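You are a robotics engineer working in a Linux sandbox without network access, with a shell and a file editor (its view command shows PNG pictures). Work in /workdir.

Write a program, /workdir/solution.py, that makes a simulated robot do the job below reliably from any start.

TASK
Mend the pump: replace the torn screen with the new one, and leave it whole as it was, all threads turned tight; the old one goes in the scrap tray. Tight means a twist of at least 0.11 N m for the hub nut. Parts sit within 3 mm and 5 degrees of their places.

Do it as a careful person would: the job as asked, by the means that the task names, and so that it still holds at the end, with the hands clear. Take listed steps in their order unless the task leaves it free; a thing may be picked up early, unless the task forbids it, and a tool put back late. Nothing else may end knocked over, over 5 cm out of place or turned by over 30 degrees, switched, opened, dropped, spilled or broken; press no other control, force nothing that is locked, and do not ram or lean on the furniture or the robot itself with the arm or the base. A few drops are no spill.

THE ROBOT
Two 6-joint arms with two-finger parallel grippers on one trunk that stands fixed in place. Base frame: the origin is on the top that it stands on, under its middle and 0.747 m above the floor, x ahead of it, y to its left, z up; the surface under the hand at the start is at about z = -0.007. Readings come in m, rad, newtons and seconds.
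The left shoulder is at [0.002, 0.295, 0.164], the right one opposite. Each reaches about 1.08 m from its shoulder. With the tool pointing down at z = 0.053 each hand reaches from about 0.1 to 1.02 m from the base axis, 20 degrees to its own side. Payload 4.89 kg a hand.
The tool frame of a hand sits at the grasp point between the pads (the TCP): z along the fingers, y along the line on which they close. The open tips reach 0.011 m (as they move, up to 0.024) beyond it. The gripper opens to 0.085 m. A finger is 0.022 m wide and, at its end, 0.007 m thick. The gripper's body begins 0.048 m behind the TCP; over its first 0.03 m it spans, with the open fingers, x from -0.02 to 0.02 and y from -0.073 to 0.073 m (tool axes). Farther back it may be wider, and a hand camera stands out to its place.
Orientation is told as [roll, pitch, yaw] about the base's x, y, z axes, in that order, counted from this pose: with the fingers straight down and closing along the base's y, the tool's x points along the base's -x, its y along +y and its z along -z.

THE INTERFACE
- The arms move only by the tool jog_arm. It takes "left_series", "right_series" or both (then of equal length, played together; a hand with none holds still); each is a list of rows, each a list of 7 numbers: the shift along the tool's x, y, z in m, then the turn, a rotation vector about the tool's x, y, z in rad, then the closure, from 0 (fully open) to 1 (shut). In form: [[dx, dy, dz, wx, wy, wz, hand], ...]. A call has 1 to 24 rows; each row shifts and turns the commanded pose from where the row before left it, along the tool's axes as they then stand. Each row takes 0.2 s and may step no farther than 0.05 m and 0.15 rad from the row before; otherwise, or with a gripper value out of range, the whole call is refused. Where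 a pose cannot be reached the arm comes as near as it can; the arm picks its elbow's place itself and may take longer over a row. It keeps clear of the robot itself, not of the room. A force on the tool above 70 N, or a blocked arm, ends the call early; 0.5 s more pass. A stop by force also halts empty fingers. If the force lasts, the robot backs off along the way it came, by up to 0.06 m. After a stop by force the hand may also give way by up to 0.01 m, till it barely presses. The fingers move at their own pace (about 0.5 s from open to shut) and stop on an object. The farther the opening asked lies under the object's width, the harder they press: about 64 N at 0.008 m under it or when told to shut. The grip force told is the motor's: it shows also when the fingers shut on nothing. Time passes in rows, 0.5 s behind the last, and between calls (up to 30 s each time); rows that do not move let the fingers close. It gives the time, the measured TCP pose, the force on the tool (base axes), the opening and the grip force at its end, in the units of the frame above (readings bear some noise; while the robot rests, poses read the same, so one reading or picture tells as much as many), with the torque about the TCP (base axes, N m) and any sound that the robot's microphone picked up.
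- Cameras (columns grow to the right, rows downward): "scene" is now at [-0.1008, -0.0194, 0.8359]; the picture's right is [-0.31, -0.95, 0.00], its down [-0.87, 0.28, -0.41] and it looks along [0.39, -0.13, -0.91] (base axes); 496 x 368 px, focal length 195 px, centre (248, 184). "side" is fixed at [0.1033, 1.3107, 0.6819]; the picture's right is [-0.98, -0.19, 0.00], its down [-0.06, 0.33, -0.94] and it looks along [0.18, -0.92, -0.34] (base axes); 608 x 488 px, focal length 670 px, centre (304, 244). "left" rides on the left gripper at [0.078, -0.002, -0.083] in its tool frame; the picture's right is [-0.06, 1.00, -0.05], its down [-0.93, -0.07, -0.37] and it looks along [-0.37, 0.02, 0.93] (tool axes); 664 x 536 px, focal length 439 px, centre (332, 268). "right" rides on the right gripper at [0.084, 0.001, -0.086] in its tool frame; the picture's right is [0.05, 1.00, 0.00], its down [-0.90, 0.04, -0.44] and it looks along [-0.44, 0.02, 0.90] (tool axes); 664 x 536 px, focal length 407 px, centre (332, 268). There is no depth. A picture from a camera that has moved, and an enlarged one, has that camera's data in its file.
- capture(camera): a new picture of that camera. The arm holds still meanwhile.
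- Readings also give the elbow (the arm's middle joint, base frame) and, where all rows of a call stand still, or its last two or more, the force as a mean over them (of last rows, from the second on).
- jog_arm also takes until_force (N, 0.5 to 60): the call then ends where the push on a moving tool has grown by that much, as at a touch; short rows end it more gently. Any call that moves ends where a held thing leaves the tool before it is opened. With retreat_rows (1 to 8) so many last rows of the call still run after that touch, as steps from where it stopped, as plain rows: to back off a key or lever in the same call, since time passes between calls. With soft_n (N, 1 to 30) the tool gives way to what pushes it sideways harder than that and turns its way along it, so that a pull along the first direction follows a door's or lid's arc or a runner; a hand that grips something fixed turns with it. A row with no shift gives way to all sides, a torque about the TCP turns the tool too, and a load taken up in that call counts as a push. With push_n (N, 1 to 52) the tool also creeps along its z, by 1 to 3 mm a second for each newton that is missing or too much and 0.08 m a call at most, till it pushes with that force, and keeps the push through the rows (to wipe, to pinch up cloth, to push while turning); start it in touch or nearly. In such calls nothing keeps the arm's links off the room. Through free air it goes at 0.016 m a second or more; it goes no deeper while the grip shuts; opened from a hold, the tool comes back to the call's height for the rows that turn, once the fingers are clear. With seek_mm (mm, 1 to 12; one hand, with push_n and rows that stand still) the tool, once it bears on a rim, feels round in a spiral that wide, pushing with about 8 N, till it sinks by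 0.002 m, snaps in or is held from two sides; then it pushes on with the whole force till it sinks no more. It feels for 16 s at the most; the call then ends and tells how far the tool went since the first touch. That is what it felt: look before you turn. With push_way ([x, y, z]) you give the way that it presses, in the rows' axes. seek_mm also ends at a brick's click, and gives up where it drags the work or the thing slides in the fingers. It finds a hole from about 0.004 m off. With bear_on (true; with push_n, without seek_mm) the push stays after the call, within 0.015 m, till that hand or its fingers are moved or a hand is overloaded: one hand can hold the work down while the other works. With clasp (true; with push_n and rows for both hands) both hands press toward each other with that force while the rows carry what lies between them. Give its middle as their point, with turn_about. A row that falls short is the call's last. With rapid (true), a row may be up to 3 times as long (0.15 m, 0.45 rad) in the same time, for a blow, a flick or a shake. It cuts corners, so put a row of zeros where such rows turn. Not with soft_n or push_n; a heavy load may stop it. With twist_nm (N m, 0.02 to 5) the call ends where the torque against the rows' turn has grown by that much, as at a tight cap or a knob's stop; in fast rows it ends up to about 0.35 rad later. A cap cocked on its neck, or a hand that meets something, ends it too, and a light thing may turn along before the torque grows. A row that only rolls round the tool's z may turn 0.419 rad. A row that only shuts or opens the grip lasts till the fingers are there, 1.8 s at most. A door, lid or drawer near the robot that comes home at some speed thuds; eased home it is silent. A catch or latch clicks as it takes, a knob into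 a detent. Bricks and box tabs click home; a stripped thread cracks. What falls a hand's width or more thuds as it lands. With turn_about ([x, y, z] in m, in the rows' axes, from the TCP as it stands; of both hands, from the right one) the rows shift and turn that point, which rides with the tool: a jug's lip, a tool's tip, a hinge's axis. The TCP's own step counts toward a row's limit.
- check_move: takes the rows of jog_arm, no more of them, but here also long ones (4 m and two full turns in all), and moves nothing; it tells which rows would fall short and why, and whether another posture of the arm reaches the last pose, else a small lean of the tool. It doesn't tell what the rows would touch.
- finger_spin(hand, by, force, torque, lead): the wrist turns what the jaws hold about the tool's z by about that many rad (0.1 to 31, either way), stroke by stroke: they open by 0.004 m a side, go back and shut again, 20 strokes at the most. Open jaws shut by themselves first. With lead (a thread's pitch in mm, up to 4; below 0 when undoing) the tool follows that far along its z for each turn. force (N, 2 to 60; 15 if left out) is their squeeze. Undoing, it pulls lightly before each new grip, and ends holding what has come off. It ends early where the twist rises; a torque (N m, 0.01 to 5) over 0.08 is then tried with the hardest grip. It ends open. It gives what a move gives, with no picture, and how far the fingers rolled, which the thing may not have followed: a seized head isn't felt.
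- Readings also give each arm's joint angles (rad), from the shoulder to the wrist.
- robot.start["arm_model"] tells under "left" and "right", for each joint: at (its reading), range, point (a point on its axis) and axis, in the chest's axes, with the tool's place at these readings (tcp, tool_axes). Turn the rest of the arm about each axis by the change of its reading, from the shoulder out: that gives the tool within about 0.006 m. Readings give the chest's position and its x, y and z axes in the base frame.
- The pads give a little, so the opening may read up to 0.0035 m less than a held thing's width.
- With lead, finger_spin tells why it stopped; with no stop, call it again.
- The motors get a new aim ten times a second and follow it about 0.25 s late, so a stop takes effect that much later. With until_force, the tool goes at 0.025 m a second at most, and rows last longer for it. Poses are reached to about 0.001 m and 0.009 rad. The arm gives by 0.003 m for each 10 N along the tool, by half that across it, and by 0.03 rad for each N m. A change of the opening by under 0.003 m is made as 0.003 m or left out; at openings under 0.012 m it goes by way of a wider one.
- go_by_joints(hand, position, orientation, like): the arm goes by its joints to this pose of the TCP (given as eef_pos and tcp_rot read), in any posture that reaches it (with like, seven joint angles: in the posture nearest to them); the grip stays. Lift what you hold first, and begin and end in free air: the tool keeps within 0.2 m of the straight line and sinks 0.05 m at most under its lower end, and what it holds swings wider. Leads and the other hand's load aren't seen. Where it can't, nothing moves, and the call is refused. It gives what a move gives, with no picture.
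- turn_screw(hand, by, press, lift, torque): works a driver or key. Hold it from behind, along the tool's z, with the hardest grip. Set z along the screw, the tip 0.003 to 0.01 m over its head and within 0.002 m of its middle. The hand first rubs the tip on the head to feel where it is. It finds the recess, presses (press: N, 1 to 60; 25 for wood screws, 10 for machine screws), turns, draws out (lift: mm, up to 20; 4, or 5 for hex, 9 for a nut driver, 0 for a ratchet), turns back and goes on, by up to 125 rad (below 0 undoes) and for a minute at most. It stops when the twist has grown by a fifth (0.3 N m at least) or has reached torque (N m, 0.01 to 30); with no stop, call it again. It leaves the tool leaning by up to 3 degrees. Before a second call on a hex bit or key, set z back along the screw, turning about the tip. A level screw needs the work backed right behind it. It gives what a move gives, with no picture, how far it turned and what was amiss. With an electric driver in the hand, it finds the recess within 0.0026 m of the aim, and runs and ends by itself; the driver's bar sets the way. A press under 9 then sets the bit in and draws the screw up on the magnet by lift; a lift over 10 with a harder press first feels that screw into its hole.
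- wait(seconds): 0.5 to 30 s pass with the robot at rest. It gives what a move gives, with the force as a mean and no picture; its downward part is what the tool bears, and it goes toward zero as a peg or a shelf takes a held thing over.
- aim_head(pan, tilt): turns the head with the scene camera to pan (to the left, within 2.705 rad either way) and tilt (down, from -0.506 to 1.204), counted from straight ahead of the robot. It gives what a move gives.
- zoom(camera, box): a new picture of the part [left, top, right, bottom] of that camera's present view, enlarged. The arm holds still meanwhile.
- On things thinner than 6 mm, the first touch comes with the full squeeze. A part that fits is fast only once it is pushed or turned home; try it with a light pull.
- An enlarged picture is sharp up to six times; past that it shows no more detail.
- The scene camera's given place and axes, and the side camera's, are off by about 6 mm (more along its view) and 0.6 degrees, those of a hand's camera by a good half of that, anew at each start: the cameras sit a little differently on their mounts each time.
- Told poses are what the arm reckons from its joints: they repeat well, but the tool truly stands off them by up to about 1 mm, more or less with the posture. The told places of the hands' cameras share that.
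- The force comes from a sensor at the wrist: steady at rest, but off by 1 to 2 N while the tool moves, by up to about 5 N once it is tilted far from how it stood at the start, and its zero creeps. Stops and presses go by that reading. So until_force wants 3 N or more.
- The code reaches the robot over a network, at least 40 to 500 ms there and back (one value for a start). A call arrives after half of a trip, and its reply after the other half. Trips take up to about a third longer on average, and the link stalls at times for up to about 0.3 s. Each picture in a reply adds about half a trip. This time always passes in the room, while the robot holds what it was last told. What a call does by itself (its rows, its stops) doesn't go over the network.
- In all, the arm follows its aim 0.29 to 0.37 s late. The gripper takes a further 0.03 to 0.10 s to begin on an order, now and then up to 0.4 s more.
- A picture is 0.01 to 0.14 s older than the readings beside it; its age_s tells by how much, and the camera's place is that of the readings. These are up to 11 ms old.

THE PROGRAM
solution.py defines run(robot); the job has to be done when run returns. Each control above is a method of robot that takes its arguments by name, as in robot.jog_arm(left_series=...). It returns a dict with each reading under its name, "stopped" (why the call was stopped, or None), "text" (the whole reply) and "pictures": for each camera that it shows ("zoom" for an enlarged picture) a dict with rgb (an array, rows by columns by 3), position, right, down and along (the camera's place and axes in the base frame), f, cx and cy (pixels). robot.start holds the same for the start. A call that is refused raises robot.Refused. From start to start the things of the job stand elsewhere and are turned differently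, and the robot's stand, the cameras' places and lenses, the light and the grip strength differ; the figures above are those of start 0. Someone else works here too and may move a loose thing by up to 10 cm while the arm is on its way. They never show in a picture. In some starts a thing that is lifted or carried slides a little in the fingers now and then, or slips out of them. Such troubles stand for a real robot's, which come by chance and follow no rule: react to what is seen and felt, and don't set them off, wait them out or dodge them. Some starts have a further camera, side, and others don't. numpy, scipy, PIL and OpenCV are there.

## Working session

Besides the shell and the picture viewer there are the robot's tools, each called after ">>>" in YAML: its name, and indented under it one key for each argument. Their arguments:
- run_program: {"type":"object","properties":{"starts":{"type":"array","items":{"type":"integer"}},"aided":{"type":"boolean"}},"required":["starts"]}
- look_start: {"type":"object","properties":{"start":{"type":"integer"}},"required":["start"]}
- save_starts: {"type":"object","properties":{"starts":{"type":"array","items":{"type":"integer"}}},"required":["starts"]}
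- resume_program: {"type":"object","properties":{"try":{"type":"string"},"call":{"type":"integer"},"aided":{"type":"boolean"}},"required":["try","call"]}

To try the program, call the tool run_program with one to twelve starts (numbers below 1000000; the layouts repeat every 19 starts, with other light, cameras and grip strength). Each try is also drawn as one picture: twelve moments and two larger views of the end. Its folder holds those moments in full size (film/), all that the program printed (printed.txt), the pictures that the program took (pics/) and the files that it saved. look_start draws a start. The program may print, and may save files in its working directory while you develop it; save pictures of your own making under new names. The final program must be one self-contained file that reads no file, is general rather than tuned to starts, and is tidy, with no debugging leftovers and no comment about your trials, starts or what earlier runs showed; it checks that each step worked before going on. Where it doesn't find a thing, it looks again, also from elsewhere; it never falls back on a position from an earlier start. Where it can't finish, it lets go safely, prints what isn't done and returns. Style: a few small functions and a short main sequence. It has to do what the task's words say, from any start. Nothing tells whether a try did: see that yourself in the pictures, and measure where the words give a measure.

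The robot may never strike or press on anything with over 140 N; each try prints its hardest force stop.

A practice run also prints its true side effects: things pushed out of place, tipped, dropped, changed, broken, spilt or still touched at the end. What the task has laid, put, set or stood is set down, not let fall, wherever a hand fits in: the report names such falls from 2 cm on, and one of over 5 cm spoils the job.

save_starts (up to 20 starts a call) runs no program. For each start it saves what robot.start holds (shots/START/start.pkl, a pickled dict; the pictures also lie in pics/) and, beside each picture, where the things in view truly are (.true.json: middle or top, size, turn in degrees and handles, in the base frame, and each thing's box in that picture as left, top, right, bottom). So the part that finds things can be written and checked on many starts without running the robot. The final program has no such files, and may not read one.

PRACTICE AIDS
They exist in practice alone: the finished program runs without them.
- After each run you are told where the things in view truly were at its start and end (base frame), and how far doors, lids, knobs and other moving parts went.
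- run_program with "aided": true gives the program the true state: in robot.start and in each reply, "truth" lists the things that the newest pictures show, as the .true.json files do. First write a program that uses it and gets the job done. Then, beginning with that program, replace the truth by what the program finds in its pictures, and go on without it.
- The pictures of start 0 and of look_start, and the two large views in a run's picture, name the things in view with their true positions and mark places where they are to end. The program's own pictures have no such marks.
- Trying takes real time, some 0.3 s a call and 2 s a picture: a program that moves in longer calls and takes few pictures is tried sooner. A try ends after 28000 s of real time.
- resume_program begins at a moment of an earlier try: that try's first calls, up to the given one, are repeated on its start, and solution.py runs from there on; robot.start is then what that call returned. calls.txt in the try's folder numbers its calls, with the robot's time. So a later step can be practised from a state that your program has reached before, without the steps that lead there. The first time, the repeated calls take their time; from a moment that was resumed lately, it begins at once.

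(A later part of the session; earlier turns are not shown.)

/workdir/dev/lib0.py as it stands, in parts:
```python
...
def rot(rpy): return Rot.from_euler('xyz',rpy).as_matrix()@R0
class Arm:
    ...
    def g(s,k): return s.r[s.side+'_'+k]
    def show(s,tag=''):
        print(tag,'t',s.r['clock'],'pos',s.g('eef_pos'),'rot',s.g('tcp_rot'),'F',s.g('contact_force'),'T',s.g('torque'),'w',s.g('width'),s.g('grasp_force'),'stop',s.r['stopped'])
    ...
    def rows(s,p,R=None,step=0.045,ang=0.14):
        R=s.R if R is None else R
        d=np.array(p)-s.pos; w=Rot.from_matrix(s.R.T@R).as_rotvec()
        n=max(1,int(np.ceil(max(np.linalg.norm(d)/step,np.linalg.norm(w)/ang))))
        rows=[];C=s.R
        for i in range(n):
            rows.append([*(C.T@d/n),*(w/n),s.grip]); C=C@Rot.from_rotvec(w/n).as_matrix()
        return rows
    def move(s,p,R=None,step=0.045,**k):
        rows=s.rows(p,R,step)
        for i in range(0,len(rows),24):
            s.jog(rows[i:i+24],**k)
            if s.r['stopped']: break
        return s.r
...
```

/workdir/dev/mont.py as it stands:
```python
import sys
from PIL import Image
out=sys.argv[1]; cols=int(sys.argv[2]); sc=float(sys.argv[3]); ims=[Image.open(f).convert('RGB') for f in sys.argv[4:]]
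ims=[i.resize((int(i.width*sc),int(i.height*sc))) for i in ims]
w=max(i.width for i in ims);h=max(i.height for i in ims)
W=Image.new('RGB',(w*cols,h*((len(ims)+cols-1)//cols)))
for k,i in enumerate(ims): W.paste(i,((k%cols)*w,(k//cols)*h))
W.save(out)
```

```bash
cd /workdir; cat runs/004_start0/printed.txt | sed 's/stop None//' | head -120
```

```text
 t 2.5 pos [0.2938, -0.1207, 0.2199] rot [-0.003, -0.002, 0.002] F [-0.8, -0.1, -0.3] T [0.03, -0.12, 0.01] w 0.0851 0.1 
 t 3.8 pos [0.2941, -0.1208, 0.22] rot [0.0, 0.0, 0.002] F [-1.1, -0.4, -0.4] T [0.07, -0.15, 0.01] w 0.0501 0.0 
 t 5.4 pos [0.2952, -0.1208, 0.1581] rot [0.0, 0.0, 0.002] F [-0.6, -0.6, 0.1] T [0.07, -0.09, 0.01] w 0.0501 0.1 
 t 6.7 pos [0.2954, -0.1207, 0.1589] rot [0.002, -0.002, 0.002] F [0.2, 0.4, 2.4] T [0.06, -0.17, 0.01] w 0.0204 63.2 
    | left_mean force: [-0.08, -0.08, 0.15]
    | right_mean force: [-0.3, -0.15, 1.85]
pull t 9.5 pos [0.2948, -0.1208, 0.1979] rot [0.0, 0.0, 0.002] F [-0.3, 0.0, -0.4] T [-0.01, -0.04, -0.01] w 0.0204 63.6 
    | heard: pop
    > spindle cap [0.294, -0.121, 0.187] -169.0 0 [0.177, 0.197]
down t 14.3 pos [0.3806, -0.2597, 0.0168] rot [0.0, 0.0, 0.0] F [-4.9, 0.5, 15.4] T [-0.17, 0.02, 0.0] w 0.0204 64.0 
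    > spindle cap [0.379, -0.26, 0.005] -169.0 0 [-0.005, 0.015]
 t 15.8 pos [0.3807, -0.2597, 0.0168] rot [0.0, 0.0, 0.0] F [-0.6, 0.2, -0.3] T [-0.04, -0.09, 0.0] w 0.0501 0.0 
    | left_mean force: [0.01, -0.09, 0.13]
    | right_mean force: [-0.33, 0.21, 0.07]
    > spindle cap [0.38, -0.259, 0.003] -167.0 0 [-0.007, 0.013]
fine t 22.3 pos [0.2948, -0.1207, 0.1442] rot [-0.001, 0.002, -1.771] F [-0.3, -0.5, 0.2] T [0.07, -0.04, 0.01] w 0.0501 0.1 
fine t 23.2 pos [0.2946, -0.1207, 0.1431] rot [-0.001, 0.004, -1.771] F [-0.4, -0.6, 0.0] T [0.07, -0.06, 0.01] w 0.0501 0.2 
fine t 24.2 pos [0.2945, -0.1206, 0.1445] rot [-0.001, 0.004, -1.771] F [-0.5, -0.8, -0.1] T [0.11, -0.08, 0.01] w 0.0501 0.1 
fine t 25.1 pos [0.2945, -0.1206, 0.1444] rot [0.007, -0.007, -1.772] F [-0.3, -1.1, 0.1] T [0.14, -0.05, 0.01] w 0.0501 0.1 
[0.698, -5.236] [0.553, -0.197, 0.0, 2.288, 2.089, 1.581, 2.325]
real 23.451597452163696
stroke 0 t 29.5 pos [0.2941, -0.1205, 0.1452] rot [0.005, -0.002, -2.665] F [2.9, -1.1, 0.1] T [0.01, 0.02, -0.03] w 0.0297 37.3 
    | right hand out of reach, approached as far as the arm can: row 16 (row 16: joint 6 at its end (1 is at the shoulder); short by 0.001 m and 0.105 rad)
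    > hub nut [0.294, -0.121, 0.129] 140.0 0 [0.121, 0.136]
more t 30.4 pos [0.2941, -0.1205, 0.1453] rot [0.007, -0.002, -2.662] F [4.6, 0.1, -5.2] T [0.04, 0.0, 0.01] w 0.0297 36.9 
back t 34.6 pos [0.2933, -0.12, 0.145] rot [0.007, -0.01, -1.88] F [-0.7, 0.1, 0.0] T [-0.03, -0.1, 0.0] w 0.0428 0.1 
stroke 1 t 38.9 pos [0.2942, -0.1206, 0.1463] rot [0.002, 0.002, -2.668] F [4.7, -2.2, -3.8] T [0.35, -0.04, -0.03] w 0.0297 37.0 
    > hub nut [0.294, -0.121, 0.13] 95.0 0 [0.122, 0.137]
back t 43.2 pos [0.2936, -0.1197, 0.1461] rot [0.003, -0.009, -1.885] F [-0.4, -0.5, -0.7] T [0.06, -0.06, 0.01] w 0.0423 0.0 
stroke 2 t 47.5 pos [0.2944, -0.1204, 0.1473] rot [0.003, 0.005, -2.663] F [4.2, -1.8, -3.7] T [0.29, -0.12, -0.04] w 0.0297 37.2 
    > hub nut [0.294, -0.121, 0.131] 50.0 0 [0.123, 0.138]
back t 51.6 pos [0.2934, -0.1202, 0.1472] rot [0.005, -0.009, -1.881] F [-0.8, 0.1, -0.7] T [-0.03, -0.13, 0.0] w 0.0423 0.0 
stroke 3 t 56.0 pos [0.2942, -0.1205, 0.1486] rot [0.005, 0.0, -2.672] F [4.1, -1.9, -3.0] T [0.33, -0.15, -0.03] w 0.0297 37.6 
    > hub nut [0.294, -0.121, 0.132] 4.0 0 [0.125, 0.139]
back t 60.1 pos [0.2937, -0.1198, 0.1481] rot [0.002, -0.011, -1.885] F [-0.8, -0.4, 0.2] T [0.05, -0.12, 0.01] w 0.0423 0.1 
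stroke 4 t 64.5 pos [0.2946, -0.1203, 0.1495] rot [0.003, 0.005, -2.663] F [4.2, -2.1, -3.1] T [0.34, -0.04, -0.04] w 0.0297 37.0 
    > hub nut [0.294, -0.121, 0.133] -40.0 0 [0.126, 0.14]
back t 68.6 pos [0.2938, -0.1201, 0.1491] rot [0.006, -0.009, -1.883] F [-0.6, 0.0, 0.0] T [-0.01, -0.09, 0.0] w 0.0428 0.0 
stroke 5 t 73.0 pos [0.2944, -0.1205, 0.1504] rot [0.002, 0.003, -2.669] F [5.2, -1.6, -3.1] T [0.27, -0.08, 0.02] w 0.0297 37.0 
    > hub nut [0.294, -0.121, 0.134] -86.0 0 [0.127, 0.141]
back t 77.1 pos [0.2938, -0.1202, 0.1502] rot [0.002, -0.01, -1.885] F [0.0, -0.2, 0.1] T [0.02, 0.0, 0.0] w 0.0423 0.1 
stroke 6 t 81.5 pos [0.2943, -0.1204, 0.1519] rot [0.002, 0.005, -2.662] F [4.5, -2.8, -3.4] T [0.38, -0.13, -0.02] w 0.0297 37.0 
    > hub nut [0.294, -0.121, 0.135] -130.0 0 [0.128, 0.142]
back t 85.6 pos [0.2935, -0.1204, 0.1512] rot [0.009, -0.009, -1.883] F [-0.9, -0.1, 0.2] T [0.01, -0.13, 0.0] w 0.0428 0.0 
stroke 7 t 89.9 pos [0.2943, -0.1204, 0.1527] rot [0.002, 0.002, -2.669] F [4.6, -2.5, -3.9] T [0.36, -0.13, -0.03] w 0.0297 37.5 
    > hub nut [0.294, -0.121, 0.136] -175.0 0 [0.129, 0.143]
back t 94.1 pos [0.2936, -0.1203, 0.1519] rot [0.007, -0.012, -1.887] F [-0.8, -0.3, -0.7] T [0.03, -0.12, 0.0] w 0.0423 0.1 
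stroke 8 t 98.4 pos [0.2937, -0.1201, 0.1547] rot [0.009, 0.0, -2.665] F [-0.3, -0.6, -0.8] T [0.08, -0.05, 0.0] w 0.0297 37.7 
    > hub nut [0.294, -0.12, 0.138] 140.0 1 [0.131, 0.146]
more t 99.4 pos [0.2939, -0.1202, 0.157] rot [0.009, 0.0, -2.667] F [-0.1, -0.2, -0.2] T [0.02, -0.03, 0.0] w 0.0297 37.6 
real 142.881502866745
lift t 100.3 pos [0.2939, -0.1202, 0.1608] rot [0.009, 0.0, -2.667] F [-0.6, -0.3, -0.7] T [0.04, -0.1, -0.01] w 0.0297 37.2 
    > hub nut [0.294, -0.12, 0.144] 140.0 1 [0.137, 0.152]
    > spray arm [0.294, -0.121, 0.11] -169.0 0 [0.101, 0.12]
lift t 101.2 pos [0.2939, -0.1203, 0.165] rot [0.009, 0.0, -2.667] F [-1.1, -0.2, -0.7] T [0.03, -0.16, 0.0] w 0.0297 37.9 
    > hub nut [0.294, -0.12, 0.148] 140.0 1 [0.141, 0.156]
    > spray arm [0.294, -0.121, 0.11] -169.0 0 [0.101, 0.12]
lift t 102.2 pos [0.2939, -0.1203, 0.1689] rot [0.009, 0.0, -2.667] F [-0.2, 0.1, -0.7] T [-0.01, -0.04, -0.01] w 0.0297 37.5 
    > hub nut [0.294, -0.12, 0.153] 140.0 1 [0.145, 0.16]
    > spray arm [0.294, -0.121, 0.11] -169.0 0 [0.101, 0.12]
lift t 103.1 pos [0.2939, -0.1203, 0.173] rot [0.009, 0.0, -2.667] F [0.0, -0.8, -0.4] T [0.1, 0.0, -0.01] w 0.0297 37.5 
    > hub nut [0.294, -0.12, 0.157] 140.0 1 [0.149, 0.164]
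    > spray arm [0.294, -0.121, 0.11] -169.0 0 [0.101, 0.12]
lift t 104.1 pos [0.2929, -0.12, 0.177] rot [0.009, 0.0, -2.667] F [-0.1, 0.2, -1.0] T [-0.04, -0.02, 0.0] w 0.0297 37.7 
    > hub nut [0.293, -0.12, 0.161] 140.0 1 [0.153, 0.168]
    > spray arm [0.294, -0.121, 0.11] -169.0 0 [0.101, 0.12]
lift t 105.0 pos [0.294, -0.1193, 0.1809] rot [0.009, 0.0, -2.667] F [-0.4, -0.8, -0.9] T [0.11, -0.06, -0.01] w 0.0297 37.4 
    > hub nut [0.294, -0.12, 0.164] 140.0 1 [0.157, 0.172]
    > spray arm [0.294, -0.121, 0.11] -169.0 0 [0.101, 0.12]
lift t 106.3 pos [0.2934, -0.1193, 0.2015] rot [0.009, 0.0, -2.667] F [-0.6, 0.1, -0.3] T [-0.03, -0.08, 0.0] w 0.0297 37.8 
    > hub nut [0.294, -0.119, 0.185] 140.0 1 [0.178, 0.193]
```

>>> save_starts:
  starts: [19,20,21,22,23,24,25,26,27,28,29,30,31,32,33,34,35,36,37,38]

```text
shots/19: start.pkl, pics/000_scene.true.json, pics/000_right.true.json, pics/000_left.true.json, pics/000_side.true.json
shots/20: start.pkl, pics/000_scene.true.json, pics/000_right.true.json, pics/000_left.true.json
shots/21: start.pkl, pics/000_scene.true.json, pics/000_right.true.json, pics/000_left.true.json, pics/000_side.true.json
shots/22: start.pkl, pics/000_scene.true.json, pics/000_right.true.json, pics/000_left.true.json
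shots/23: start.pkl, pics/000_scene.true.json, pics/000_right.true.json, pics/000_left.true.json, pics/000_side.true.json
shots/24: start.pkl, pics/000_scene.true.json, pics/000_right.true.json, pics/000_left.true.json, pics/000_side.true.json
shots/25: start.pkl, pics/000_scene.true.json, pics/000_right.true.json, pics/000_left.true.json
shots/26: start.pkl, pics/000_scene.true.json, pics/000_right.true.json, pics/000_left.true.json, pics/000_side.true.json
shots/27: start.pkl, pics/000_scene.true.json, pics/000_right.true.json, pics/000_left.true.json, pics/000_side.true.json
shots/28: start.pkl, pics/000_scene.true.json, pics/000_right.true.json, pics/000_left.true.json, pics/000_side.true.json
shots/29: start.pkl, pics/000_scene.true.json, pics/000_right.true.json, pics/000_left.true.json, pics/000_side.true.json
shots/30: start.pkl, pics/000_scene.true.json, pics/000_right.true.json, pics/000_left.true.json, pics/000_side.true.json
shots/31: start.pkl, pics/000_scene.true.json, pics/000_right.true.json, pics/000_left.true.json, pics/000_side.true.json
shots/32: start.pkl, pics/000_scene.true.json, pics/000_right.true.json, pics/000_left.true.json, pics/000_side.true.json
shots/33: start.pkl, pics/000_scene.true.json, pics/000_right.true.json, pics/000_left.true.json, pics/000_side.true.json
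shots/34: start.pkl, pics/000_scene.true.json, pics/000_right.true.json, pics/000_left.true.json, pics/000_side.true.json
shots/35: start.pkl, pics/000_scene.true.json, pics/000_right.true.json, pics/000_left.true.json, pics/000_side.true.json
shots/36: start.pkl, pics/000_scene.true.json, pics/000_right.true.json, pics/000_left.true.json, pics/000_side.true.json
shots/37: start.pkl, pics/000_scene.true.json, pics/000_right.true.json, pics/000_left.true.json, pics/000_side.true.json
shots/38: start.pkl, pics/000_scene.true.json, pics/000_right.true.json, pics/000_left.true.json, pics/000_side.true.json
```

>>> save_starts:
  starts: [39,40,41,42,43,44,45,46,47,48,49,50,51,52,53,54,55,56,57,58]

```text
shots/39: start.pkl, pics/000_scene.true.json, pics/000_right.true.json, pics/000_left.true.json, pics/000_side.true.json
shots/40: start.pkl, pics/000_scene.true.json, pics/000_right.true.json, pics/000_left.true.json
shots/41: start.pkl, pics/000_scene.true.json, pics/000_right.true.json, pics/000_left.true.json, pics/000_side.true.json
shots/42: start.pkl, pics/000_scene.true.json, pics/000_right.true.json, pics/000_left.true.json, pics/000_side.true.json
shots/43: start.pkl, pics/000_scene.true.json, pics/000_right.true.json, pics/000_left.true.json, pics/000_side.true.json
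shots/44: start.pkl, pics/000_scene.true.json, pics/000_right.true.json, pics/000_left.true.json
shots/45: start.pkl, pics/000_scene.true.json, pics/000_right.true.json, pics/000_left.true.json, pics/000_side.true.json
shots/46: start.pkl, pics/000_scene.true.json, pics/000_right.true.json, pics/000_left.true.json, pics/000_side.true.json
shots/47: start.pkl, pics/000_scene.true.json, pics/000_right.true.json, pics/000_left.true.json, pics/000_side.true.json
shots/48: start.pkl, pics/000_scene.true.json, pics/000_right.true.json, pics/000_left.true.json, pics/000_side.true.json
shots/49: start.pkl, pics/000_scene.true.json, pics/000_right.true.json, pics/000_left.true.json, pics/000_side.true.json
shots/50: start.pkl, pics/000_scene.true.json, pics/000_right.true.json, pics/000_left.true.json, pics/000_side.true.json
shots/51: start.pkl, pics/000_scene.true.json, pics/000_right.true.json, pics/000_left.true.json
shots/52: start.pkl, pics/000_scene.true.json, pics/000_right.true.json, pics/000_left.true.json, pics/000_side.true.json
shots/53: start.pkl, pics/000_scene.true.json, pics/000_right.true.json, pics/000_left.true.json, pics/000_side.true.json
shots/54: start.pkl, pics/000_scene.true.json, pics/000_right.true.json, pics/000_left.true.json, pics/000_side.true.json
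shots/55: start.pkl, pics/000_scene.true.json, pics/000_right.true.json, pics/000_left.true.json, pics/000_side.true.json
shots/56: start.pkl, pics/000_scene.true.json, pics/000_right.true.json, pics/000_left.true.json, pics/000_side.true.json
shots/57: start.pkl, pics/000_scene.true.json, pics/000_right.true.json, pics/000_left.true.json, pics/000_side.true.json
shots/58: start.pkl, pics/000_scene.true.json, pics/000_right.true.json, pics/000_left.true.json, pics/000_side.true.json
```

```bash
cd /workdir; cat > tab.py <<'E'
import json,pickle,sys,glob,numpy as np
for s in sorted(range(59),key=lambda s:(s%19,s)):
    T={}
    for f in glob.glob(f'shots/{s}/pics/*.true.json'):
        for t in json.load(open(f))['things']: T[t['name']]=t
    P=lambda t:tuple(round(x,2) for x in t.get('centre',t.get('top'))[:2])
    h=T['pump housing'];n=T.get('new screen');tr=T.get('scrap tray')
    print(s,'P',P(h),h['size'][2],h['yaw'],T['spray arm']['yaw']-h['yaw'],'S',n and (P(n),n['tilt']),'T',tr and P(tr),'L',P(T['leaflet']) if 'leaflet' in T else None,*[(k.split()[0],*P(t),t['size'][2]) for k,t in T.items() if k not in('filter guard','bearing ring','torn screen','spindle cap','pump housing','new screen','scrap tray','spray arm','hub nut','leaflet')])
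E
python3 tab.py | tr -d "'" | sed 's/, /,/g'
python3 dev/mont.py m.png 4 0.8 $(for s in 20 39 23 42 26 45 30 49 33 52 22 44; do echo shots/$s/pics/000_side.png; done | xargs ls -U 2>/dev/null)
```

```text
0 P (0.29,-0.12) 0.154 -169.0 0.0 S ((0.26,-0.36),0) T (0.23,0.13) L (0.56,-0.07) (cereal,0.38,-0.66,0.28)
19 P (0.29,-0.12) 0.154 -169.0 0.0 S ((0.26,-0.36),0) T (0.23,0.13) L (0.56,-0.07) (cereal,0.38,-0.66,0.28)
38 P (0.29,-0.12) 0.154 -169.0 0.0 S ((0.26,-0.36),0) T (0.23,0.13) L (0.56,-0.07) (cereal,0.38,-0.66,0.28)
57 P (0.29,-0.12) 0.154 -169.0 0.0 S ((0.26,-0.36),0) T (0.23,0.13) L (0.56,-0.07) (cereal,0.38,-0.66,0.28)
1 P (0.28,0.0) 0.172 128.0 0.0 S ((0.2,-0.28),0) T (0.12,0.19) L None (honey,0.38,-0.26,0.095)
20 P (0.28,0.0) 0.172 128.0 0.0 S ((0.2,-0.28),0) T (0.12,0.19) L None (honey,0.38,-0.26,0.095)
39 P (0.28,0.0) 0.172 128.0 0.0 S ((0.2,-0.28),0) T (0.12,0.19) L None (honey,0.38,-0.26,0.095)
58 P (0.28,0.0) 0.172 128.0 0.0 S ((0.2,-0.28),0) T (0.12,0.19) L None (honey,0.38,-0.26,0.095)
2 P (0.31,0.1) 0.159 -83.0 0.0 S ((0.24,-0.11),0) T (0.31,0.38) L (0.59,0.24)
21 P (0.31,0.1) 0.159 -83.0 0.0 S ((0.24,-0.11),0) T (0.31,0.38) L (0.59,0.24)
40 P (0.31,0.1) 0.159 -83.0 0.0 S None T (0.31,0.38) L (0.59,0.24)
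3 P (0.18,0.17) 0.151 -76.0 0.0 S ((0.34,0.41),0) T (0.33,-0.03) L (0.63,0.36)
22 P (0.18,0.17) 0.151 -76.0 0.0 S ((0.34,0.41),0) T (0.33,-0.03) L (0.63,0.36)
41 P (0.18,0.17) 0.151 -76.0 0.0 S ((0.34,0.41),0) T (0.33,-0.03) L None
4 P (0.19,0.06) 0.172 -74.0 0.0 S ((0.08,0.26),0) T (0.27,-0.13) L (0.53,0.2)
23 P (0.19,0.06) 0.172 -74.0 0.0 S ((0.08,0.26),0) T (0.27,-0.13) L (0.53,0.2) (soda,0.54,-0.26,0.122)
42 P (0.19,0.06) 0.172 -74.0 0.0 S ((0.08,0.26),0) T (0.27,-0.13) L (0.53,0.2) (soda,0.54,-0.26,0.122)
5 P (0.29,0.06) 0.155 -82.0 0.0 S ((0.26,0.29),0) T (0.18,-0.21) L (0.53,0.04) (soda,0.56,0.42,0.122) (honey,0.32,0.48,0.095) (instant,0.39,-0.46,0.1)
24 P (0.29,0.06) 0.155 -82.0 0.0 S ((0.26,0.29),0) T (0.18,-0.21) L (0.53,0.04) (soda,0.56,0.42,0.122) (honey,0.32,0.48,0.095)
43 P (0.29,0.06) 0.155 -82.0 0.0 S ((0.26,0.29),0) T (0.18,-0.21) L (0.53,0.04) (soda,0.56,0.42,0.122) (instant,0.39,-0.46,0.1) (honey,0.32,0.48,0.095)
6 P (0.15,0.1) 0.151 -89.0 0.0 S ((0.32,0.33),0) T (0.25,-0.12) L (0.56,0.14)
25 P (0.15,0.1) 0.151 -89.0 0.0 S ((0.32,0.33),0) T (0.25,-0.12) L (0.56,0.14)
44 P (0.15,0.1) 0.151 -89.0 0.0 S ((0.32,0.33),0) T (0.25,-0.12) L (0.56,0.14)
7 P (0.23,0.15) 0.171 -100.0 0.0 S ((0.33,0.37),0) T (0.23,-0.07) L (0.61,0.23) (ketchup,0.46,-0.08,0.19)
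26 P (0.23,0.15) 0.171 -100.0 0.0 S ((0.33,0.37),0) T (0.23,-0.07) L (0.61,0.23) (ketchup,0.46,-0.08,0.19)
45 P (0.23,0.15) 0.171 -100.0 0.0 S ((0.33,0.37),0) T (0.23,-0.07) L (0.61,0.23) (ketchup,0.46,-0.08,0.19)
8 P (0.42,0.08) 0.174 -127.0 0.0 S ((0.25,0.35),0) T (0.29,-0.15) L (0.68,0.16) (paper,0.47,0.38,0.279)
27 P (0.42,0.08) 0.174 -127.0 0.0 S ((0.25,0.35),0) T (0.29,-0.15) L (0.68,0.16) (paper,0.47,0.38,0.279)
46 P (0.42,0.08) 0.174 -127.0 0.0 S ((0.25,0.35),0) T (0.29,-0.15) L (0.68,0.16) (paper,0.47,0.38,0.279)
9 P (0.26,-0.12) 0.174 -96.0 0.0 S ((0.27,-0.34),0) T (0.21,0.14) L (0.55,-0.12) (instant,0.59,-0.46,0.1)
28 P (0.26,-0.12) 0.174 -96.0 0.0 S ((0.27,-0.34),0) T (0.21,0.14) L (0.55,-0.12) (instant,0.59,-0.46,0.1)
47 P (0.26,-0.12) 0.174 -96.0 0.0 S ((0.27,-0.34),0) T (0.21,0.14) L (0.55,-0.12) (instant,0.59,-0.46,0.1)
10 P (0.34,0.18) 0.173 -78.0 0.0 S ((0.39,0.4),0) T (0.24,-0.05) L (0.61,0.19) (chickpeas,0.43,-0.25,0.11)
29 P (0.34,0.18) 0.173 -78.0 0.0 S ((0.39,0.4),0) T (0.24,-0.05) L (0.61,0.19) (chickpeas,0.43,-0.25,0.11)
48 P (0.34,0.18) 0.173 -78.0 0.0 S ((0.39,0.4),0) T (0.24,-0.05) L (0.61,0.19) (chickpeas,0.43,-0.25,0.11)
11 P (0.39,0.15) 0.174 -81.0 0.0 S ((0.11,0.22),0) T (0.28,-0.11) L (0.65,0.25) (toilet,0.6,-0.12,0.1) (applesauce,0.48,0.57,0.14)
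30 P (0.39,0.15) 0.174 -81.0 0.0 S ((0.11,0.22),0) T (0.28,-0.11) L (0.65,0.25) (applesauce,0.48,0.57,0.14) (toilet,0.6,-0.12,0.1)
49 P (0.39,0.15) 0.174 -81.0 0.0 S ((0.11,0.22),0) T (0.28,-0.11) L (0.65,0.25) (applesauce,0.48,0.57,0.14) (toilet,0.6,-0.12,0.1)
12 P (0.29,0.03) 0.164 -106.0 0.0 S ((0.38,0.31),0) T (0.21,-0.15) L (0.58,0.09) (applesauce,0.44,-0.24,0.14) (cereal,0.41,-0.49,0.28)
31 P (0.29,0.03) 0.164 -106.0 0.0 S ((0.38,0.31),0) T (0.21,-0.15) L (0.58,0.09) (applesauce,0.44,-0.24,0.14) (cereal,0.41,-0.49,0.28)
50 P (0.29,0.03) 0.164 -106.0 0.0 S ((0.38,0.31),0) T (0.21,-0.15) L (0.58,0.09) (applesauce,0.44,-0.24,0.14) (cereal,0.41,-0.49,0.28)
13 P (0.28,-0.13) 0.157 -44.0 0.0 S ((0.24,-0.36),0) T (0.26,0.18) L (0.51,-0.1) (ketchup,0.67,0.24,0.19)
32 P (0.28,-0.13) 0.157 -44.0 0.0 S ((0.24,-0.36),0) T (0.26,0.18) L (0.51,-0.1) (ketchup,0.67,0.24,0.19)
51 P (0.28,-0.13) 0.157 -44.0 0.0 S ((0.24,-0.36),0) T (0.26,0.18) L (0.51,-0.1) (ketchup,0.67,0.24,0.19)
14 P (0.28,0.15) 0.158 -92.0 0.0 S ((0.29,0.4),0) T (0.23,-0.14) L (0.53,0.28) (water,0.47,-0.07,0.2)
33 P (0.28,0.15) 0.158 -92.0 0.0 S ((0.29,0.4),0) T (0.23,-0.14) L (0.53,0.28) (water,0.47,-0.07,0.2)
52 P (0.28,0.15) 0.158 -92.0 0.0 S ((0.29,0.4),0) T (0.23,-0.14) L (0.53,0.28) (water,0.47,-0.07,0.2)
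15 P (0.32,-0.1) 0.173 -63.0 0.0 S ((0.3,-0.34),0) T (0.24,0.16) L (0.57,-0.12)
34 P (0.32,-0.1) 0.173 -63.0 0.0 S ((0.3,-0.34),0) T (0.24,0.16) L (0.57,-0.12) (instant,0.47,0.35,0.1)
53 P (0.32,-0.1) 0.173 -63.0 0.0 S ((0.3,-0.34),0) T (0.24,0.16) L (0.57,-0.12)
16 P (0.24,0.11) 0.164 -161.0 0.0 S ((0.29,0.38),0) T (0.29,-0.16) L (0.58,0.17) (instant,0.51,0.56,0.1)
35 P (0.24,0.11) 0.164 -161.0 0.0 S ((0.29,0.38),0) T (0.29,-0.16) L (0.58,0.17)
54 P (0.24,0.11) 0.164 -161.0 0.0 S ((0.29,0.38),0) T (0.29,-0.16) L (0.58,0.17) (instant,0.51,0.56,0.1)
17 P (0.37,0.11) 0.171 -117.0 0.0 S ((0.23,-0.1),0) T (0.26,0.41) L (0.59,0.1) (soda,0.57,0.46,0.122)
36 P (0.37,0.11) 0.171 -117.0 0.0 S ((0.23,-0.1),0) T (0.26,0.41) L (0.59,0.1) (soda,0.57,0.46,0.122)
55 P (0.37,0.11) 0.171 -117.0 0.0 S ((0.23,-0.1),0) T (0.26,0.41) L (0.59,0.1) (soda,0.57,0.46,0.122)
18 P (0.25,0.06) 0.153 -75.0 0.0 S ((0.19,0.27),0) T (0.26,-0.18) L (0.56,0.19)
37 P (0.25,0.06) 0.153 -75.0 0.0 S ((0.19,0.27),0) T None L (0.56,0.19)
56 P (0.25,0.06) 0.153 -75.0 0.0 S ((0.19,0.27),0) T (0.26,-0.18) L (0.56,0.19)
```

View /workdir/m.png

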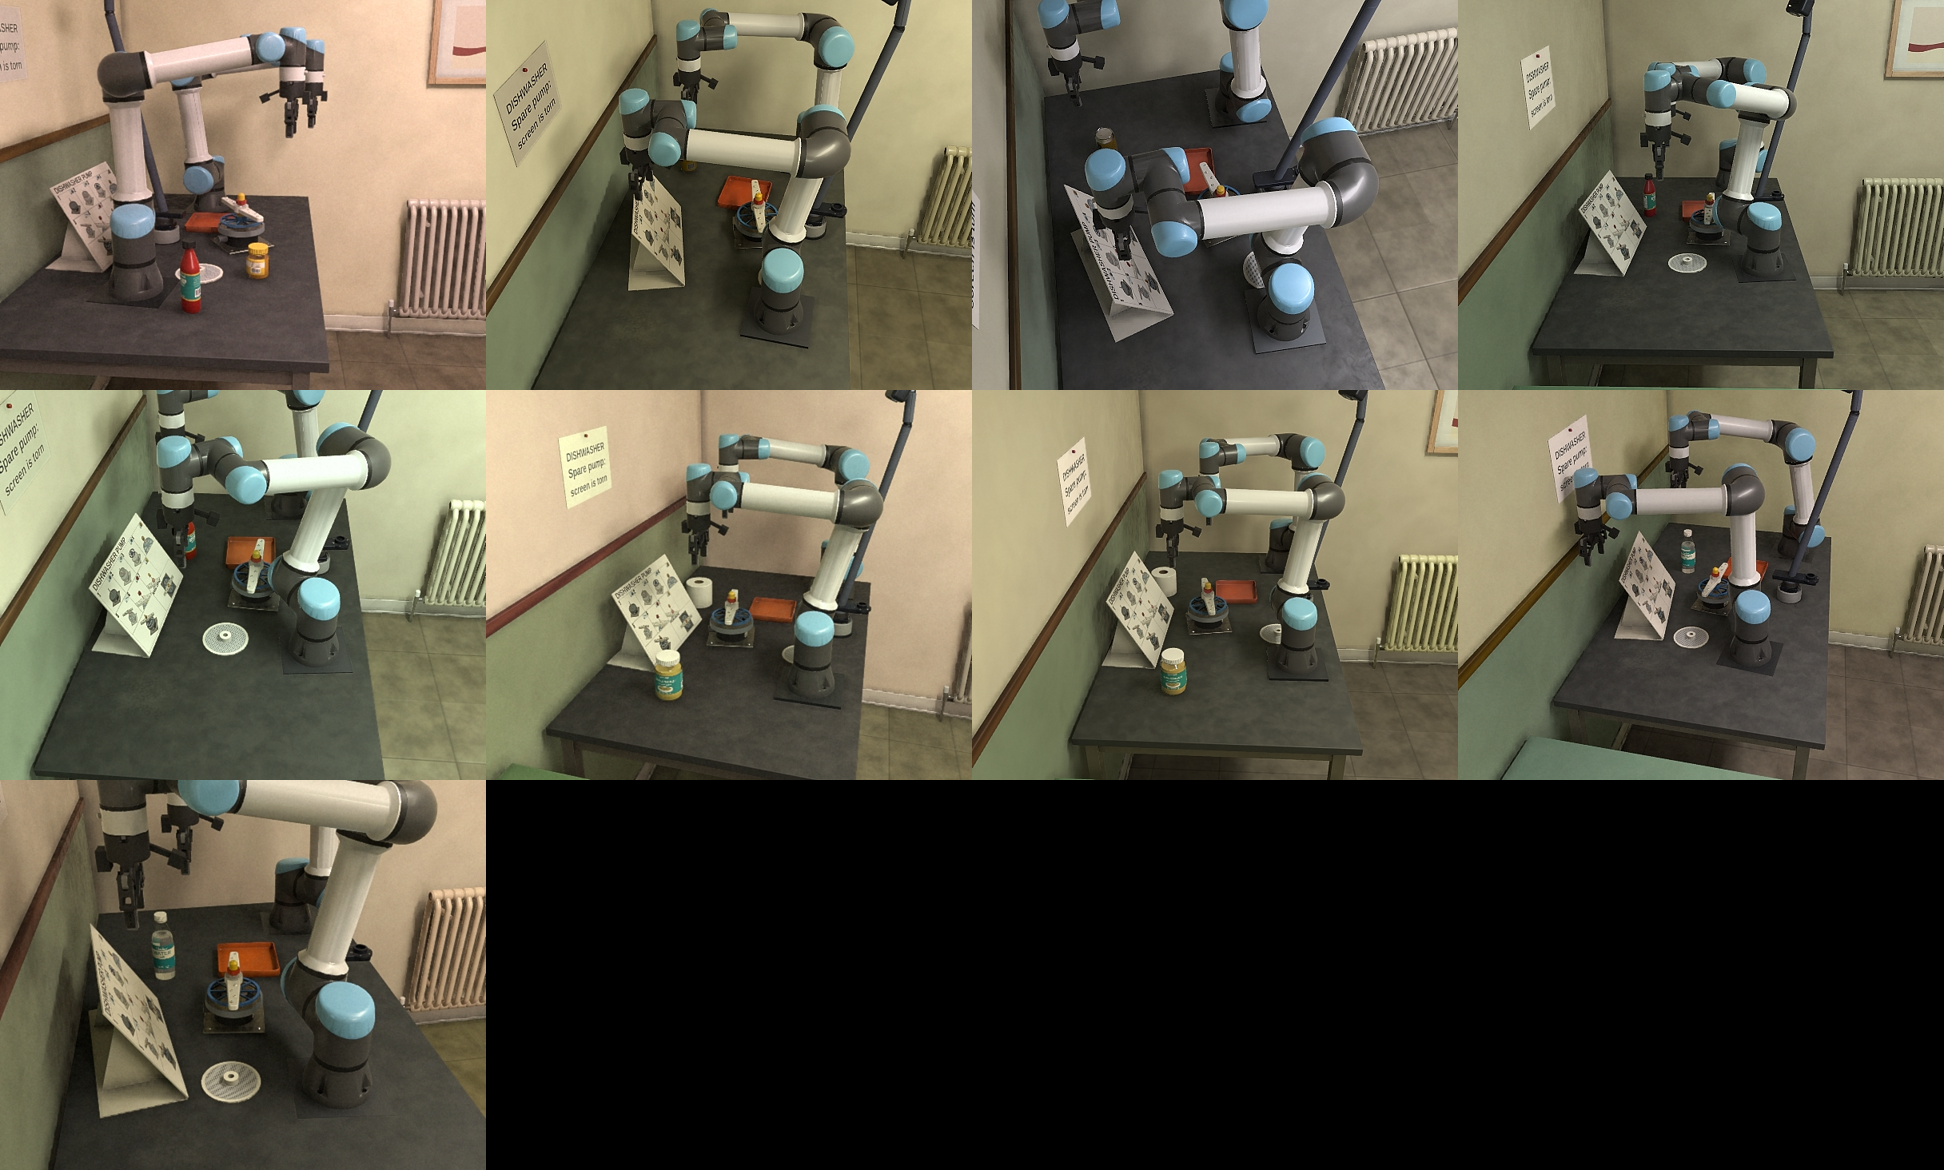

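```bash
cd /workdir; cat dev/lib0.py > solution.py; cat >> solution.py <<'E'
def run(robot):
    a=Arm(robot,'left'); b=Arm(robot,'right')
    def ok(a,pts):
        p,C=a.pos,a.R; rows=[]; yaw=a.g('tcp_rot')[2]
        for q,y in pts:
            rows.append([*map(float,C.T@(np.array(q)-p)),0,0,-(y-yaw),0]); p,C,yaw=np.array(q),rot([0,0,y]),y
        r=robot.check_move(**{a.side+'_series':rows})
        return r
    t0=time.time()
    for rad in (0.17,0.19,0.21,0.23,0.25,0.27,0.29):
        for z in (0.02,0.2):
            head=-0.6+np.arcsin(0.133/rad)
            x,y=0.06+rad*np.cos(-0.6),0.42+rad*np.sin(-0.6)
            for dy in (-2.8,-1.5,0,1.5):
                r=ok(a,[((0.4,0.2,0.35),head+dy),((x,y,0.35),head+dy),((x,y,z),head+dy)])
                print(rad,z,dy,r['text'][:150])
    print(r, time.time()-t0)
    a.move([0.36,0.64,0.42],rot([0,0,0.5])); a.show(); print(a.g('joint angles'),a.g('elbow'))
    b.r=a.r
    for x,y in [(0.078,0.261),(0.109,0.222),(0.03,0.22),(0.187,0.269),(0.25,0.347),(0.259,0.408),(0.1,0),(0.12,0),(0.08,0.1),(0.05,0.12),(0.12,0.19)]:
        for yaw in (-0.5,1.0,2.5,3.8):
            r=ok(b,[((0.35,0,0.3),min(yaw,3)),((x,y,0.3),yaw),((x,y,0.02),yaw)])
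            print(x,y,yaw,r['text'][:150])
E
```

```text
(no output)
```

>>> run_program:
  starts: [4]
  aided: true

```text
start 4: the program ran to its end; ended at 7 s after 101 calls; force stops 0; side effects: none; picture: runs/007_start4/film.png
truly, at the start (base frame, m): pump housing middle [0.192, 0.061, 0.077], turned -74.0 degrees; new screen middle [0.078, 0.261, 0.0], turned -19.0 degrees; filter guard middle [0.191, 0.061, 0.086], turned -74.0 degrees; bearing ring middle [0.191, 0.061, 0.104], turned -74.0 degrees; spray arm middle [0.191, 0.061, 0.122], turned -74.0 degrees; hub nut middle [0.191, 0.061, 0.143], turned -130.0 degrees; spindle cap middle [0.191, 0.061, 0.164], turned -74.0 degrees; torn screen middle [0.191, 0.061, 0.066], turned -74.0 degrees; scrap tray top [0.273, -0.133, -0.005], turned -92.0 degrees; leaflet middle [0.525, 0.204, 0.117], turned -72.0 degrees
truly, at the end (base frame, m): pump housing middle [0.192, 0.061, 0.077], turned -74.0 degrees; new screen middle [0.078, 0.261, 0.0], turned -19.0 degrees; filter guard middle [0.191, 0.061, 0.086], turned -74.0 degrees; bearing ring middle [0.191, 0.061, 0.104], turned -74.0 degrees; spray arm middle [0.191, 0.061, 0.122], turned -74.0 degrees; hub nut middle [0.191, 0.061, 0.143], turned -130.0 degrees; spindle cap middle [0.191, 0.061, 0.164], turned -74.0 degrees; torn screen middle [0.191, 0.061, 0.066], turned -74.0 degrees; scrap tray top [0.273, -0.133, -0.005], turned -92.0 degrees
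: row 2, 3 (row 2: the arm would meet the other arm; short by 0.111 m and 0.0 rad; no clear posture reaches the last pose f
0.25 0.347 1.0 right hand would fall short: row 2, 3 (row 2: the arm would meet the other arm; short by 0.111 m and 0.0 rad; no clear posture reaches the last pose f
0.25 0.347 2.5 right hand would fall short: row 2, 3 (row 2: the arm would meet the other arm; short by 0.111 m and 0.0 rad; no clear posture reaches the last pose f
0.25 0.347 3.8 right hand would fall short: row 2, 3 (row 2: the arm would meet the other arm; short by 0.111 m and 0.244 rad; no clear posture reaches the last pose
0.259 0.408 -0.5 right hand would fall short: row 2, 3 (row 2: the arm would meet the other arm; short by 0.154 m and 0.0 rad; no clear posture reaches the last pose f
0.259 0.408 1.0 right hand would fall short: row 2, 3 (row 2: the arm would meet the other arm; short by 0.154 m and 0.0 rad; no clear posture reaches the last pose f
0.259 0.408 2.5 right hand would fall short: row 2, 3 (row 2: the arm would meet the other arm; short by 0.154 m and 0.0 rad; no clear posture reaches the last pose f
0.259 0.408 3.8 right hand would fall short: row 2, 3 (row 2: the arm would meet the other arm; short by 0.154 m and 0.297 rad; no clear posture reaches the last pose
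0.1 0 -0.5 every row is in reach
0.1 0 1.0 every row is in reach
0.1 0 2.5 every row is in reach
0.1 0 3.8 every row is in reach
0.12 0 -0.5 every row is in reach
0.12 0 1.0 every row is in reach
0.12 0 2.5 every row is in reach
0.12 0 3.8 every row is in reach
0.08 0.1 -0.5 every row is in reach
0.08 0.1 1.0 every row is in reach
0.08 0.1 2.5 every row is in reach
0.08 0.1 3.8 every row is in reach
0.05 0.12 -0.5 every row is in reach
0.05 0.12 1.0 every row is in reach
0.05 0.12 2.5 every row is in reach
0.05 0.12 3.8 every row is in reach
0.12 0.19 -0.5 right hand would fall short: row 2, 3 (row 2: the arm would meet the other arm; short by 0.104 m and 0.0 rad; another posture of the arm reaches the l
0.12 0.19 1.0 right hand would fall short: row 2, 3 (row 2: the arm would meet the other arm; short by 0.104 m and 0.0 rad; another posture of the arm reaches the l
0.12 0.19 2.5 right hand would fall short: row 2, 3 (row 2: the arm would meet the other arm; short by 0.104 m and 0.0 rad; another posture of the arm reaches the l
0.12 0.19 3.8 right hand would fall short: row 2, 3 (row 2: the arm would meet the other arm; short by 0.104 m and 0.279 rad; another posture of the arm reaches the
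```

```bash
cd /workdir; cat runs/005_start4/printed.txt | sed 's/hand would fall short://; s/the arm would meet//; s/no clear posture.*//' | cut -c1-130
```

```text
cat: runs/005_start4/printed.txt: No such file or directory
```

```bash
cd /workdir; ls runs; ls -la dev; cat runs/007_start4/printed.txt | sed 's/hand would fall short://; s/the arm would meet//; s/no clear posture.*//;s/every row is in reach/ok/' | cut -c1-110 | head -76; for d in runs/005* runs/006*; do echo $d; ls $d; tail -3 $d/calls.txt; done
```

```text
002_start0
003_start0
004_start0
007_start4
total 16
drwxr-xr-x 2 agent agent 4096 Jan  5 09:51 .
drwxr-xr-x 7 agent agent 4096 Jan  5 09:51 ..
-rw-r--r-- 1 agent agent 2144 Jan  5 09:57 lib0.py
-rw-r--r-- 1 agent agent  405 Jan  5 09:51 mont.py
0.17 0.02 -2.8 left  row 3 (row 3:  the robot's body; short by 0.164 m and 0.0 rad; 
0.17 0.02 -1.5 left  row 3 (row 3:  the robot's body; short by 0.221 m and 0.0 rad; 
0.17 0.02 0 left  row 3 (row 3:  the robot's body; short by 0.144 m and 0.0 rad; 
0.17 0.02 1.5 left  row 3 (row 3:  the robot's body; short by 0.221 m and 0.0 rad; 
0.17 0.2 -2.8 ok
0.17 0.2 -1.5 left  row 3 (row 3:  the robot's body; short by 0.04 m and 0.0 rad; 
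0.17 0.2 0 ok
0.17 0.2 1.5 left  row 3 (row 3:  the robot's body; short by 0.041 m and 0.0 rad; 
0.19 0.02 -2.8 left  row 3 (row 3:  the robot's body; short by 0.1 m and 0.0 rad; 
0.19 0.02 -1.5 left  row 3 (row 3:  the robot's body; short by 0.187 m and 0.0 rad; 
0.19 0.02 0 left  row 3 (row 3:  the robot's body; short by 0.131 m and 0.0 rad; 
0.19 0.02 1.5 left  row 3 (row 3:  the robot's body; short by 0.187 m and 0.0 rad; 
0.19 0.2 -2.8 ok
0.19 0.2 -1.5 left  row 3 (row 3:  the robot's body; short by 0.006 m and 0.0 rad; 
0.19 0.2 0 ok
0.19 0.2 1.5 left  row 3 (row 3:  the robot's body; short by 0.006 m and 0.0 rad; 
0.21 0.02 -2.8 left  row 3 (row 3:  the robot's body; short by 0.046 m and 0.0 rad; another posture of the arm
0.21 0.02 -1.5 left  row 3 (row 3:  the robot's body; short by 0.124 m and 0.0 rad; another posture of the arm
0.21 0.02 0 left  row 3 (row 3:  the robot's body; short by 0.105 m and 0.0 rad; 
0.21 0.02 1.5 left  row 3 (row 3:  the robot's body; short by 0.125 m and 0.0 rad; another posture of the arm 
0.21 0.2 -2.8 ok
0.21 0.2 -1.5 ok
0.21 0.2 0 ok
0.21 0.2 1.5 ok
0.23 0.02 -2.8 left  row 3 (row 3:  the robot's body; short by 0.03 m and 0.0 rad; 
0.23 0.02 -1.5 left  row 3 (row 3:  the robot's body; short by 0.03 m and 0.0 rad; 
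0.23 0.02 0 left  row 3 (row 3:  the robot's body; short by 0.03 m and 0.0 rad; 
0.23 0.02 1.5 left  row 3 (row 3:  the robot's body; short by 0.03 m and 0.0 rad; 
0.23 0.2 -2.8 ok
0.23 0.2 -1.5 ok
0.23 0.2 0 ok
0.23 0.2 1.5 ok
0.25 0.02 -2.8 left  row 3 (row 3:  the robot's body; short by 0.009 m and 0.0 rad; 
0.25 0.02 -1.5 left  row 3 (row 3:  the robot's body; short by 0.009 m and 0.0 rad; 
0.25 0.02 0 left  row 3 (row 3:  the robot's body; short by 0.009 m and 0.0 rad; 
0.25 0.02 1.5 left  row 3 (row 3:  the robot's body; short by 0.009 m and 0.0 rad; 
0.25 0.2 -2.8 ok
0.25 0.2 -1.5 ok
0.25 0.2 0 ok
0.25 0.2 1.5 ok
0.27 0.02 -2.8 ok
0.27 0.02 -1.5 ok
0.27 0.02 0 ok
0.27 0.02 1.5 ok
0.27 0.2 -2.8 ok
0.27 0.2 -1.5 ok
0.27 0.2 0 ok
0.27 0.2 1.5 ok
0.29 0.02 -2.8 ok
0.29 0.02 -1.5 ok
0.29 0.02 0 ok
0.29 0.02 1.5 ok
0.29 0.2 -2.8 ok
0.29 0.2 -1.5 ok
0.29 0.2 0 ok
0.29 0.2 1.5 ok
{'stopped': None, 'text': 'ok', 'every row is in reach': '', 'truth': [{'name': 'pump housing', 'centre': [0.1
 t 5.0 pos [0.3595, 0.6398, 0.4199] rot [-0.004, -0.004, 0.503] F [-0.1, -0.1, 0.2] T [0.04, -0.02, 0.0] w 0.0
[-1.005, -0.321, 0.0, 1.649, 1.328, 1.566, -0.501] [-0.0059, 0.3031, 0.5671]
0.078 0.261 -0.5 right  row 2, 3 (row 2:  the other arm; short by 0.184 m and 0.0 rad; 
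0.078 0.261 1.0 right  row 2, 3 (row 2:  the other arm; short by 0.184 m and 0.0 rad; 
0.078 0.261 2.5 right  row 2, 3 (row 2:  the other arm; short by 0.184 m and 0.0 rad; 
0.078 0.261 3.8 right  row 2, 3 (row 2:  the other arm; short by 0.184 m and 0.384 rad; 
0.109 0.222 -0.5 right  row 2, 3 (row 2:  the other arm; short by 0.135 m and 0.0 rad; another posture of the 
0.109 0.222 1.0 right  row 2, 3 (row 2:  the other arm; short by 0.135 m and 0.0 rad; 
0.109 0.222 2.5 right  row 2, 3 (row 2:  the other arm; short by 0.135 m and 0.0 rad; another posture of the a
0.109 0.222 3.8 right  row 2, 3 (row 2:  the other arm; short by 0.135 m and 0.332 rad; 
0.03 0.22 -0.5 right  row 2, 3 (row 2:  the other arm; short by 0.187 m and 0.0 rad; another posture of the ar
0.03 0.22 1.0 right  row 2, 3 (row 2:  the other arm; short by 0.187 m and 0.0 rad; another posture of the arm
0.03 0.22 2.5 right  row 2, 3 (row 2:  the other arm; short by 0.187 m and 0.0 rad; another posture of the arm
0.03 0.22 3.8 right  row 2, 3 (row 2:  the other arm; short by 0.187 m and 0.384 rad; another posture of the a
0.187 0.269 -0.5 right  row 2, 3 (row 2:  the other arm; short by 0.111 m and 0.0 rad; 
0.187 0.269 1.0 right  row 2, 3 (row 2:  the other arm; short by 0.111 m and 0.0 rad; 
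0.187 0.269 2.5 right  row 2, 3 (row 2:  the other arm; short by 0.111 m and 0.0 rad; 
0.187 0.269 3.8 right  row 2, 3 (row 2:  the other arm; short by 0.111 m and 0.279 rad; 
0.25 0.347 -0.5 right  row 2, 3 (row 2:  the other arm; short by 0.111 m and 0.0 rad; 
runs/005*
runs/006*ls: cannot access 'runs/005*': No such file or directory
tail: cannot open 'runs/005*/calls.txt' for reading: No such file or directory
ls: cannot access 'runs/006*': No such file or directory
tail: cannot open 'runs/006*/calls.txt' for reading: No such file or directory
```

```bash
cd /workdir; cat > dev/top.py <<'E'
import pickle,numpy as np,cv2
def top(p,z,res=0.005):
    xs=np.arange(1.0,-0.9,-res); ys=np.arange(1.1,-1.3,-res)
    X,Y=np.meshgrid(xs,ys,indexing='ij'); d=np.stack([X,Y,np.full_like(X,z)],-1)-p['position']
    w=d@p['along']; u=p['cx']+p['f']*(d@p['right'])/w; v=p['cy']+p['f']*(d@p['down'])/w
    im=cv2.remap(p['rgb'],u.astype('f4'),v.astype('f4'),1)
    for g in np.arange(-1.2,1.2,0.2):
        c=(255,255,0) if abs(g)<1e-6 else (255,0,255)
        i=int(round((1.0-g)/res)); j=int(round((1.1-g)/res))
        if 0<=i<len(xs): im[i,::3]=c
        if 0<=j<len(ys): im[::3,j]=c
    return im
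rows=[]
for z in (-0.005,-0.747):
    r=[]
    for s in (4,7,14,1):
        S=pickle.load(open(f'shots/{s}/start.pkl','rb')); r.append(top(S['pictures']['scene'],z))
    rows.append(np.hstack(r))
r=[]
for s in (13,9,5,16):
    S=pickle.load(open(f'shots/{s}/start.pkl','rb')); r.append(top(S['pictures']['scene'],-0.005))
rows.append(np.hstack(r))
cv2.imwrite('m.png',np.vstack(rows)[...,::-1])
E
python3 dev/top.py
```

```text
(no output)
```

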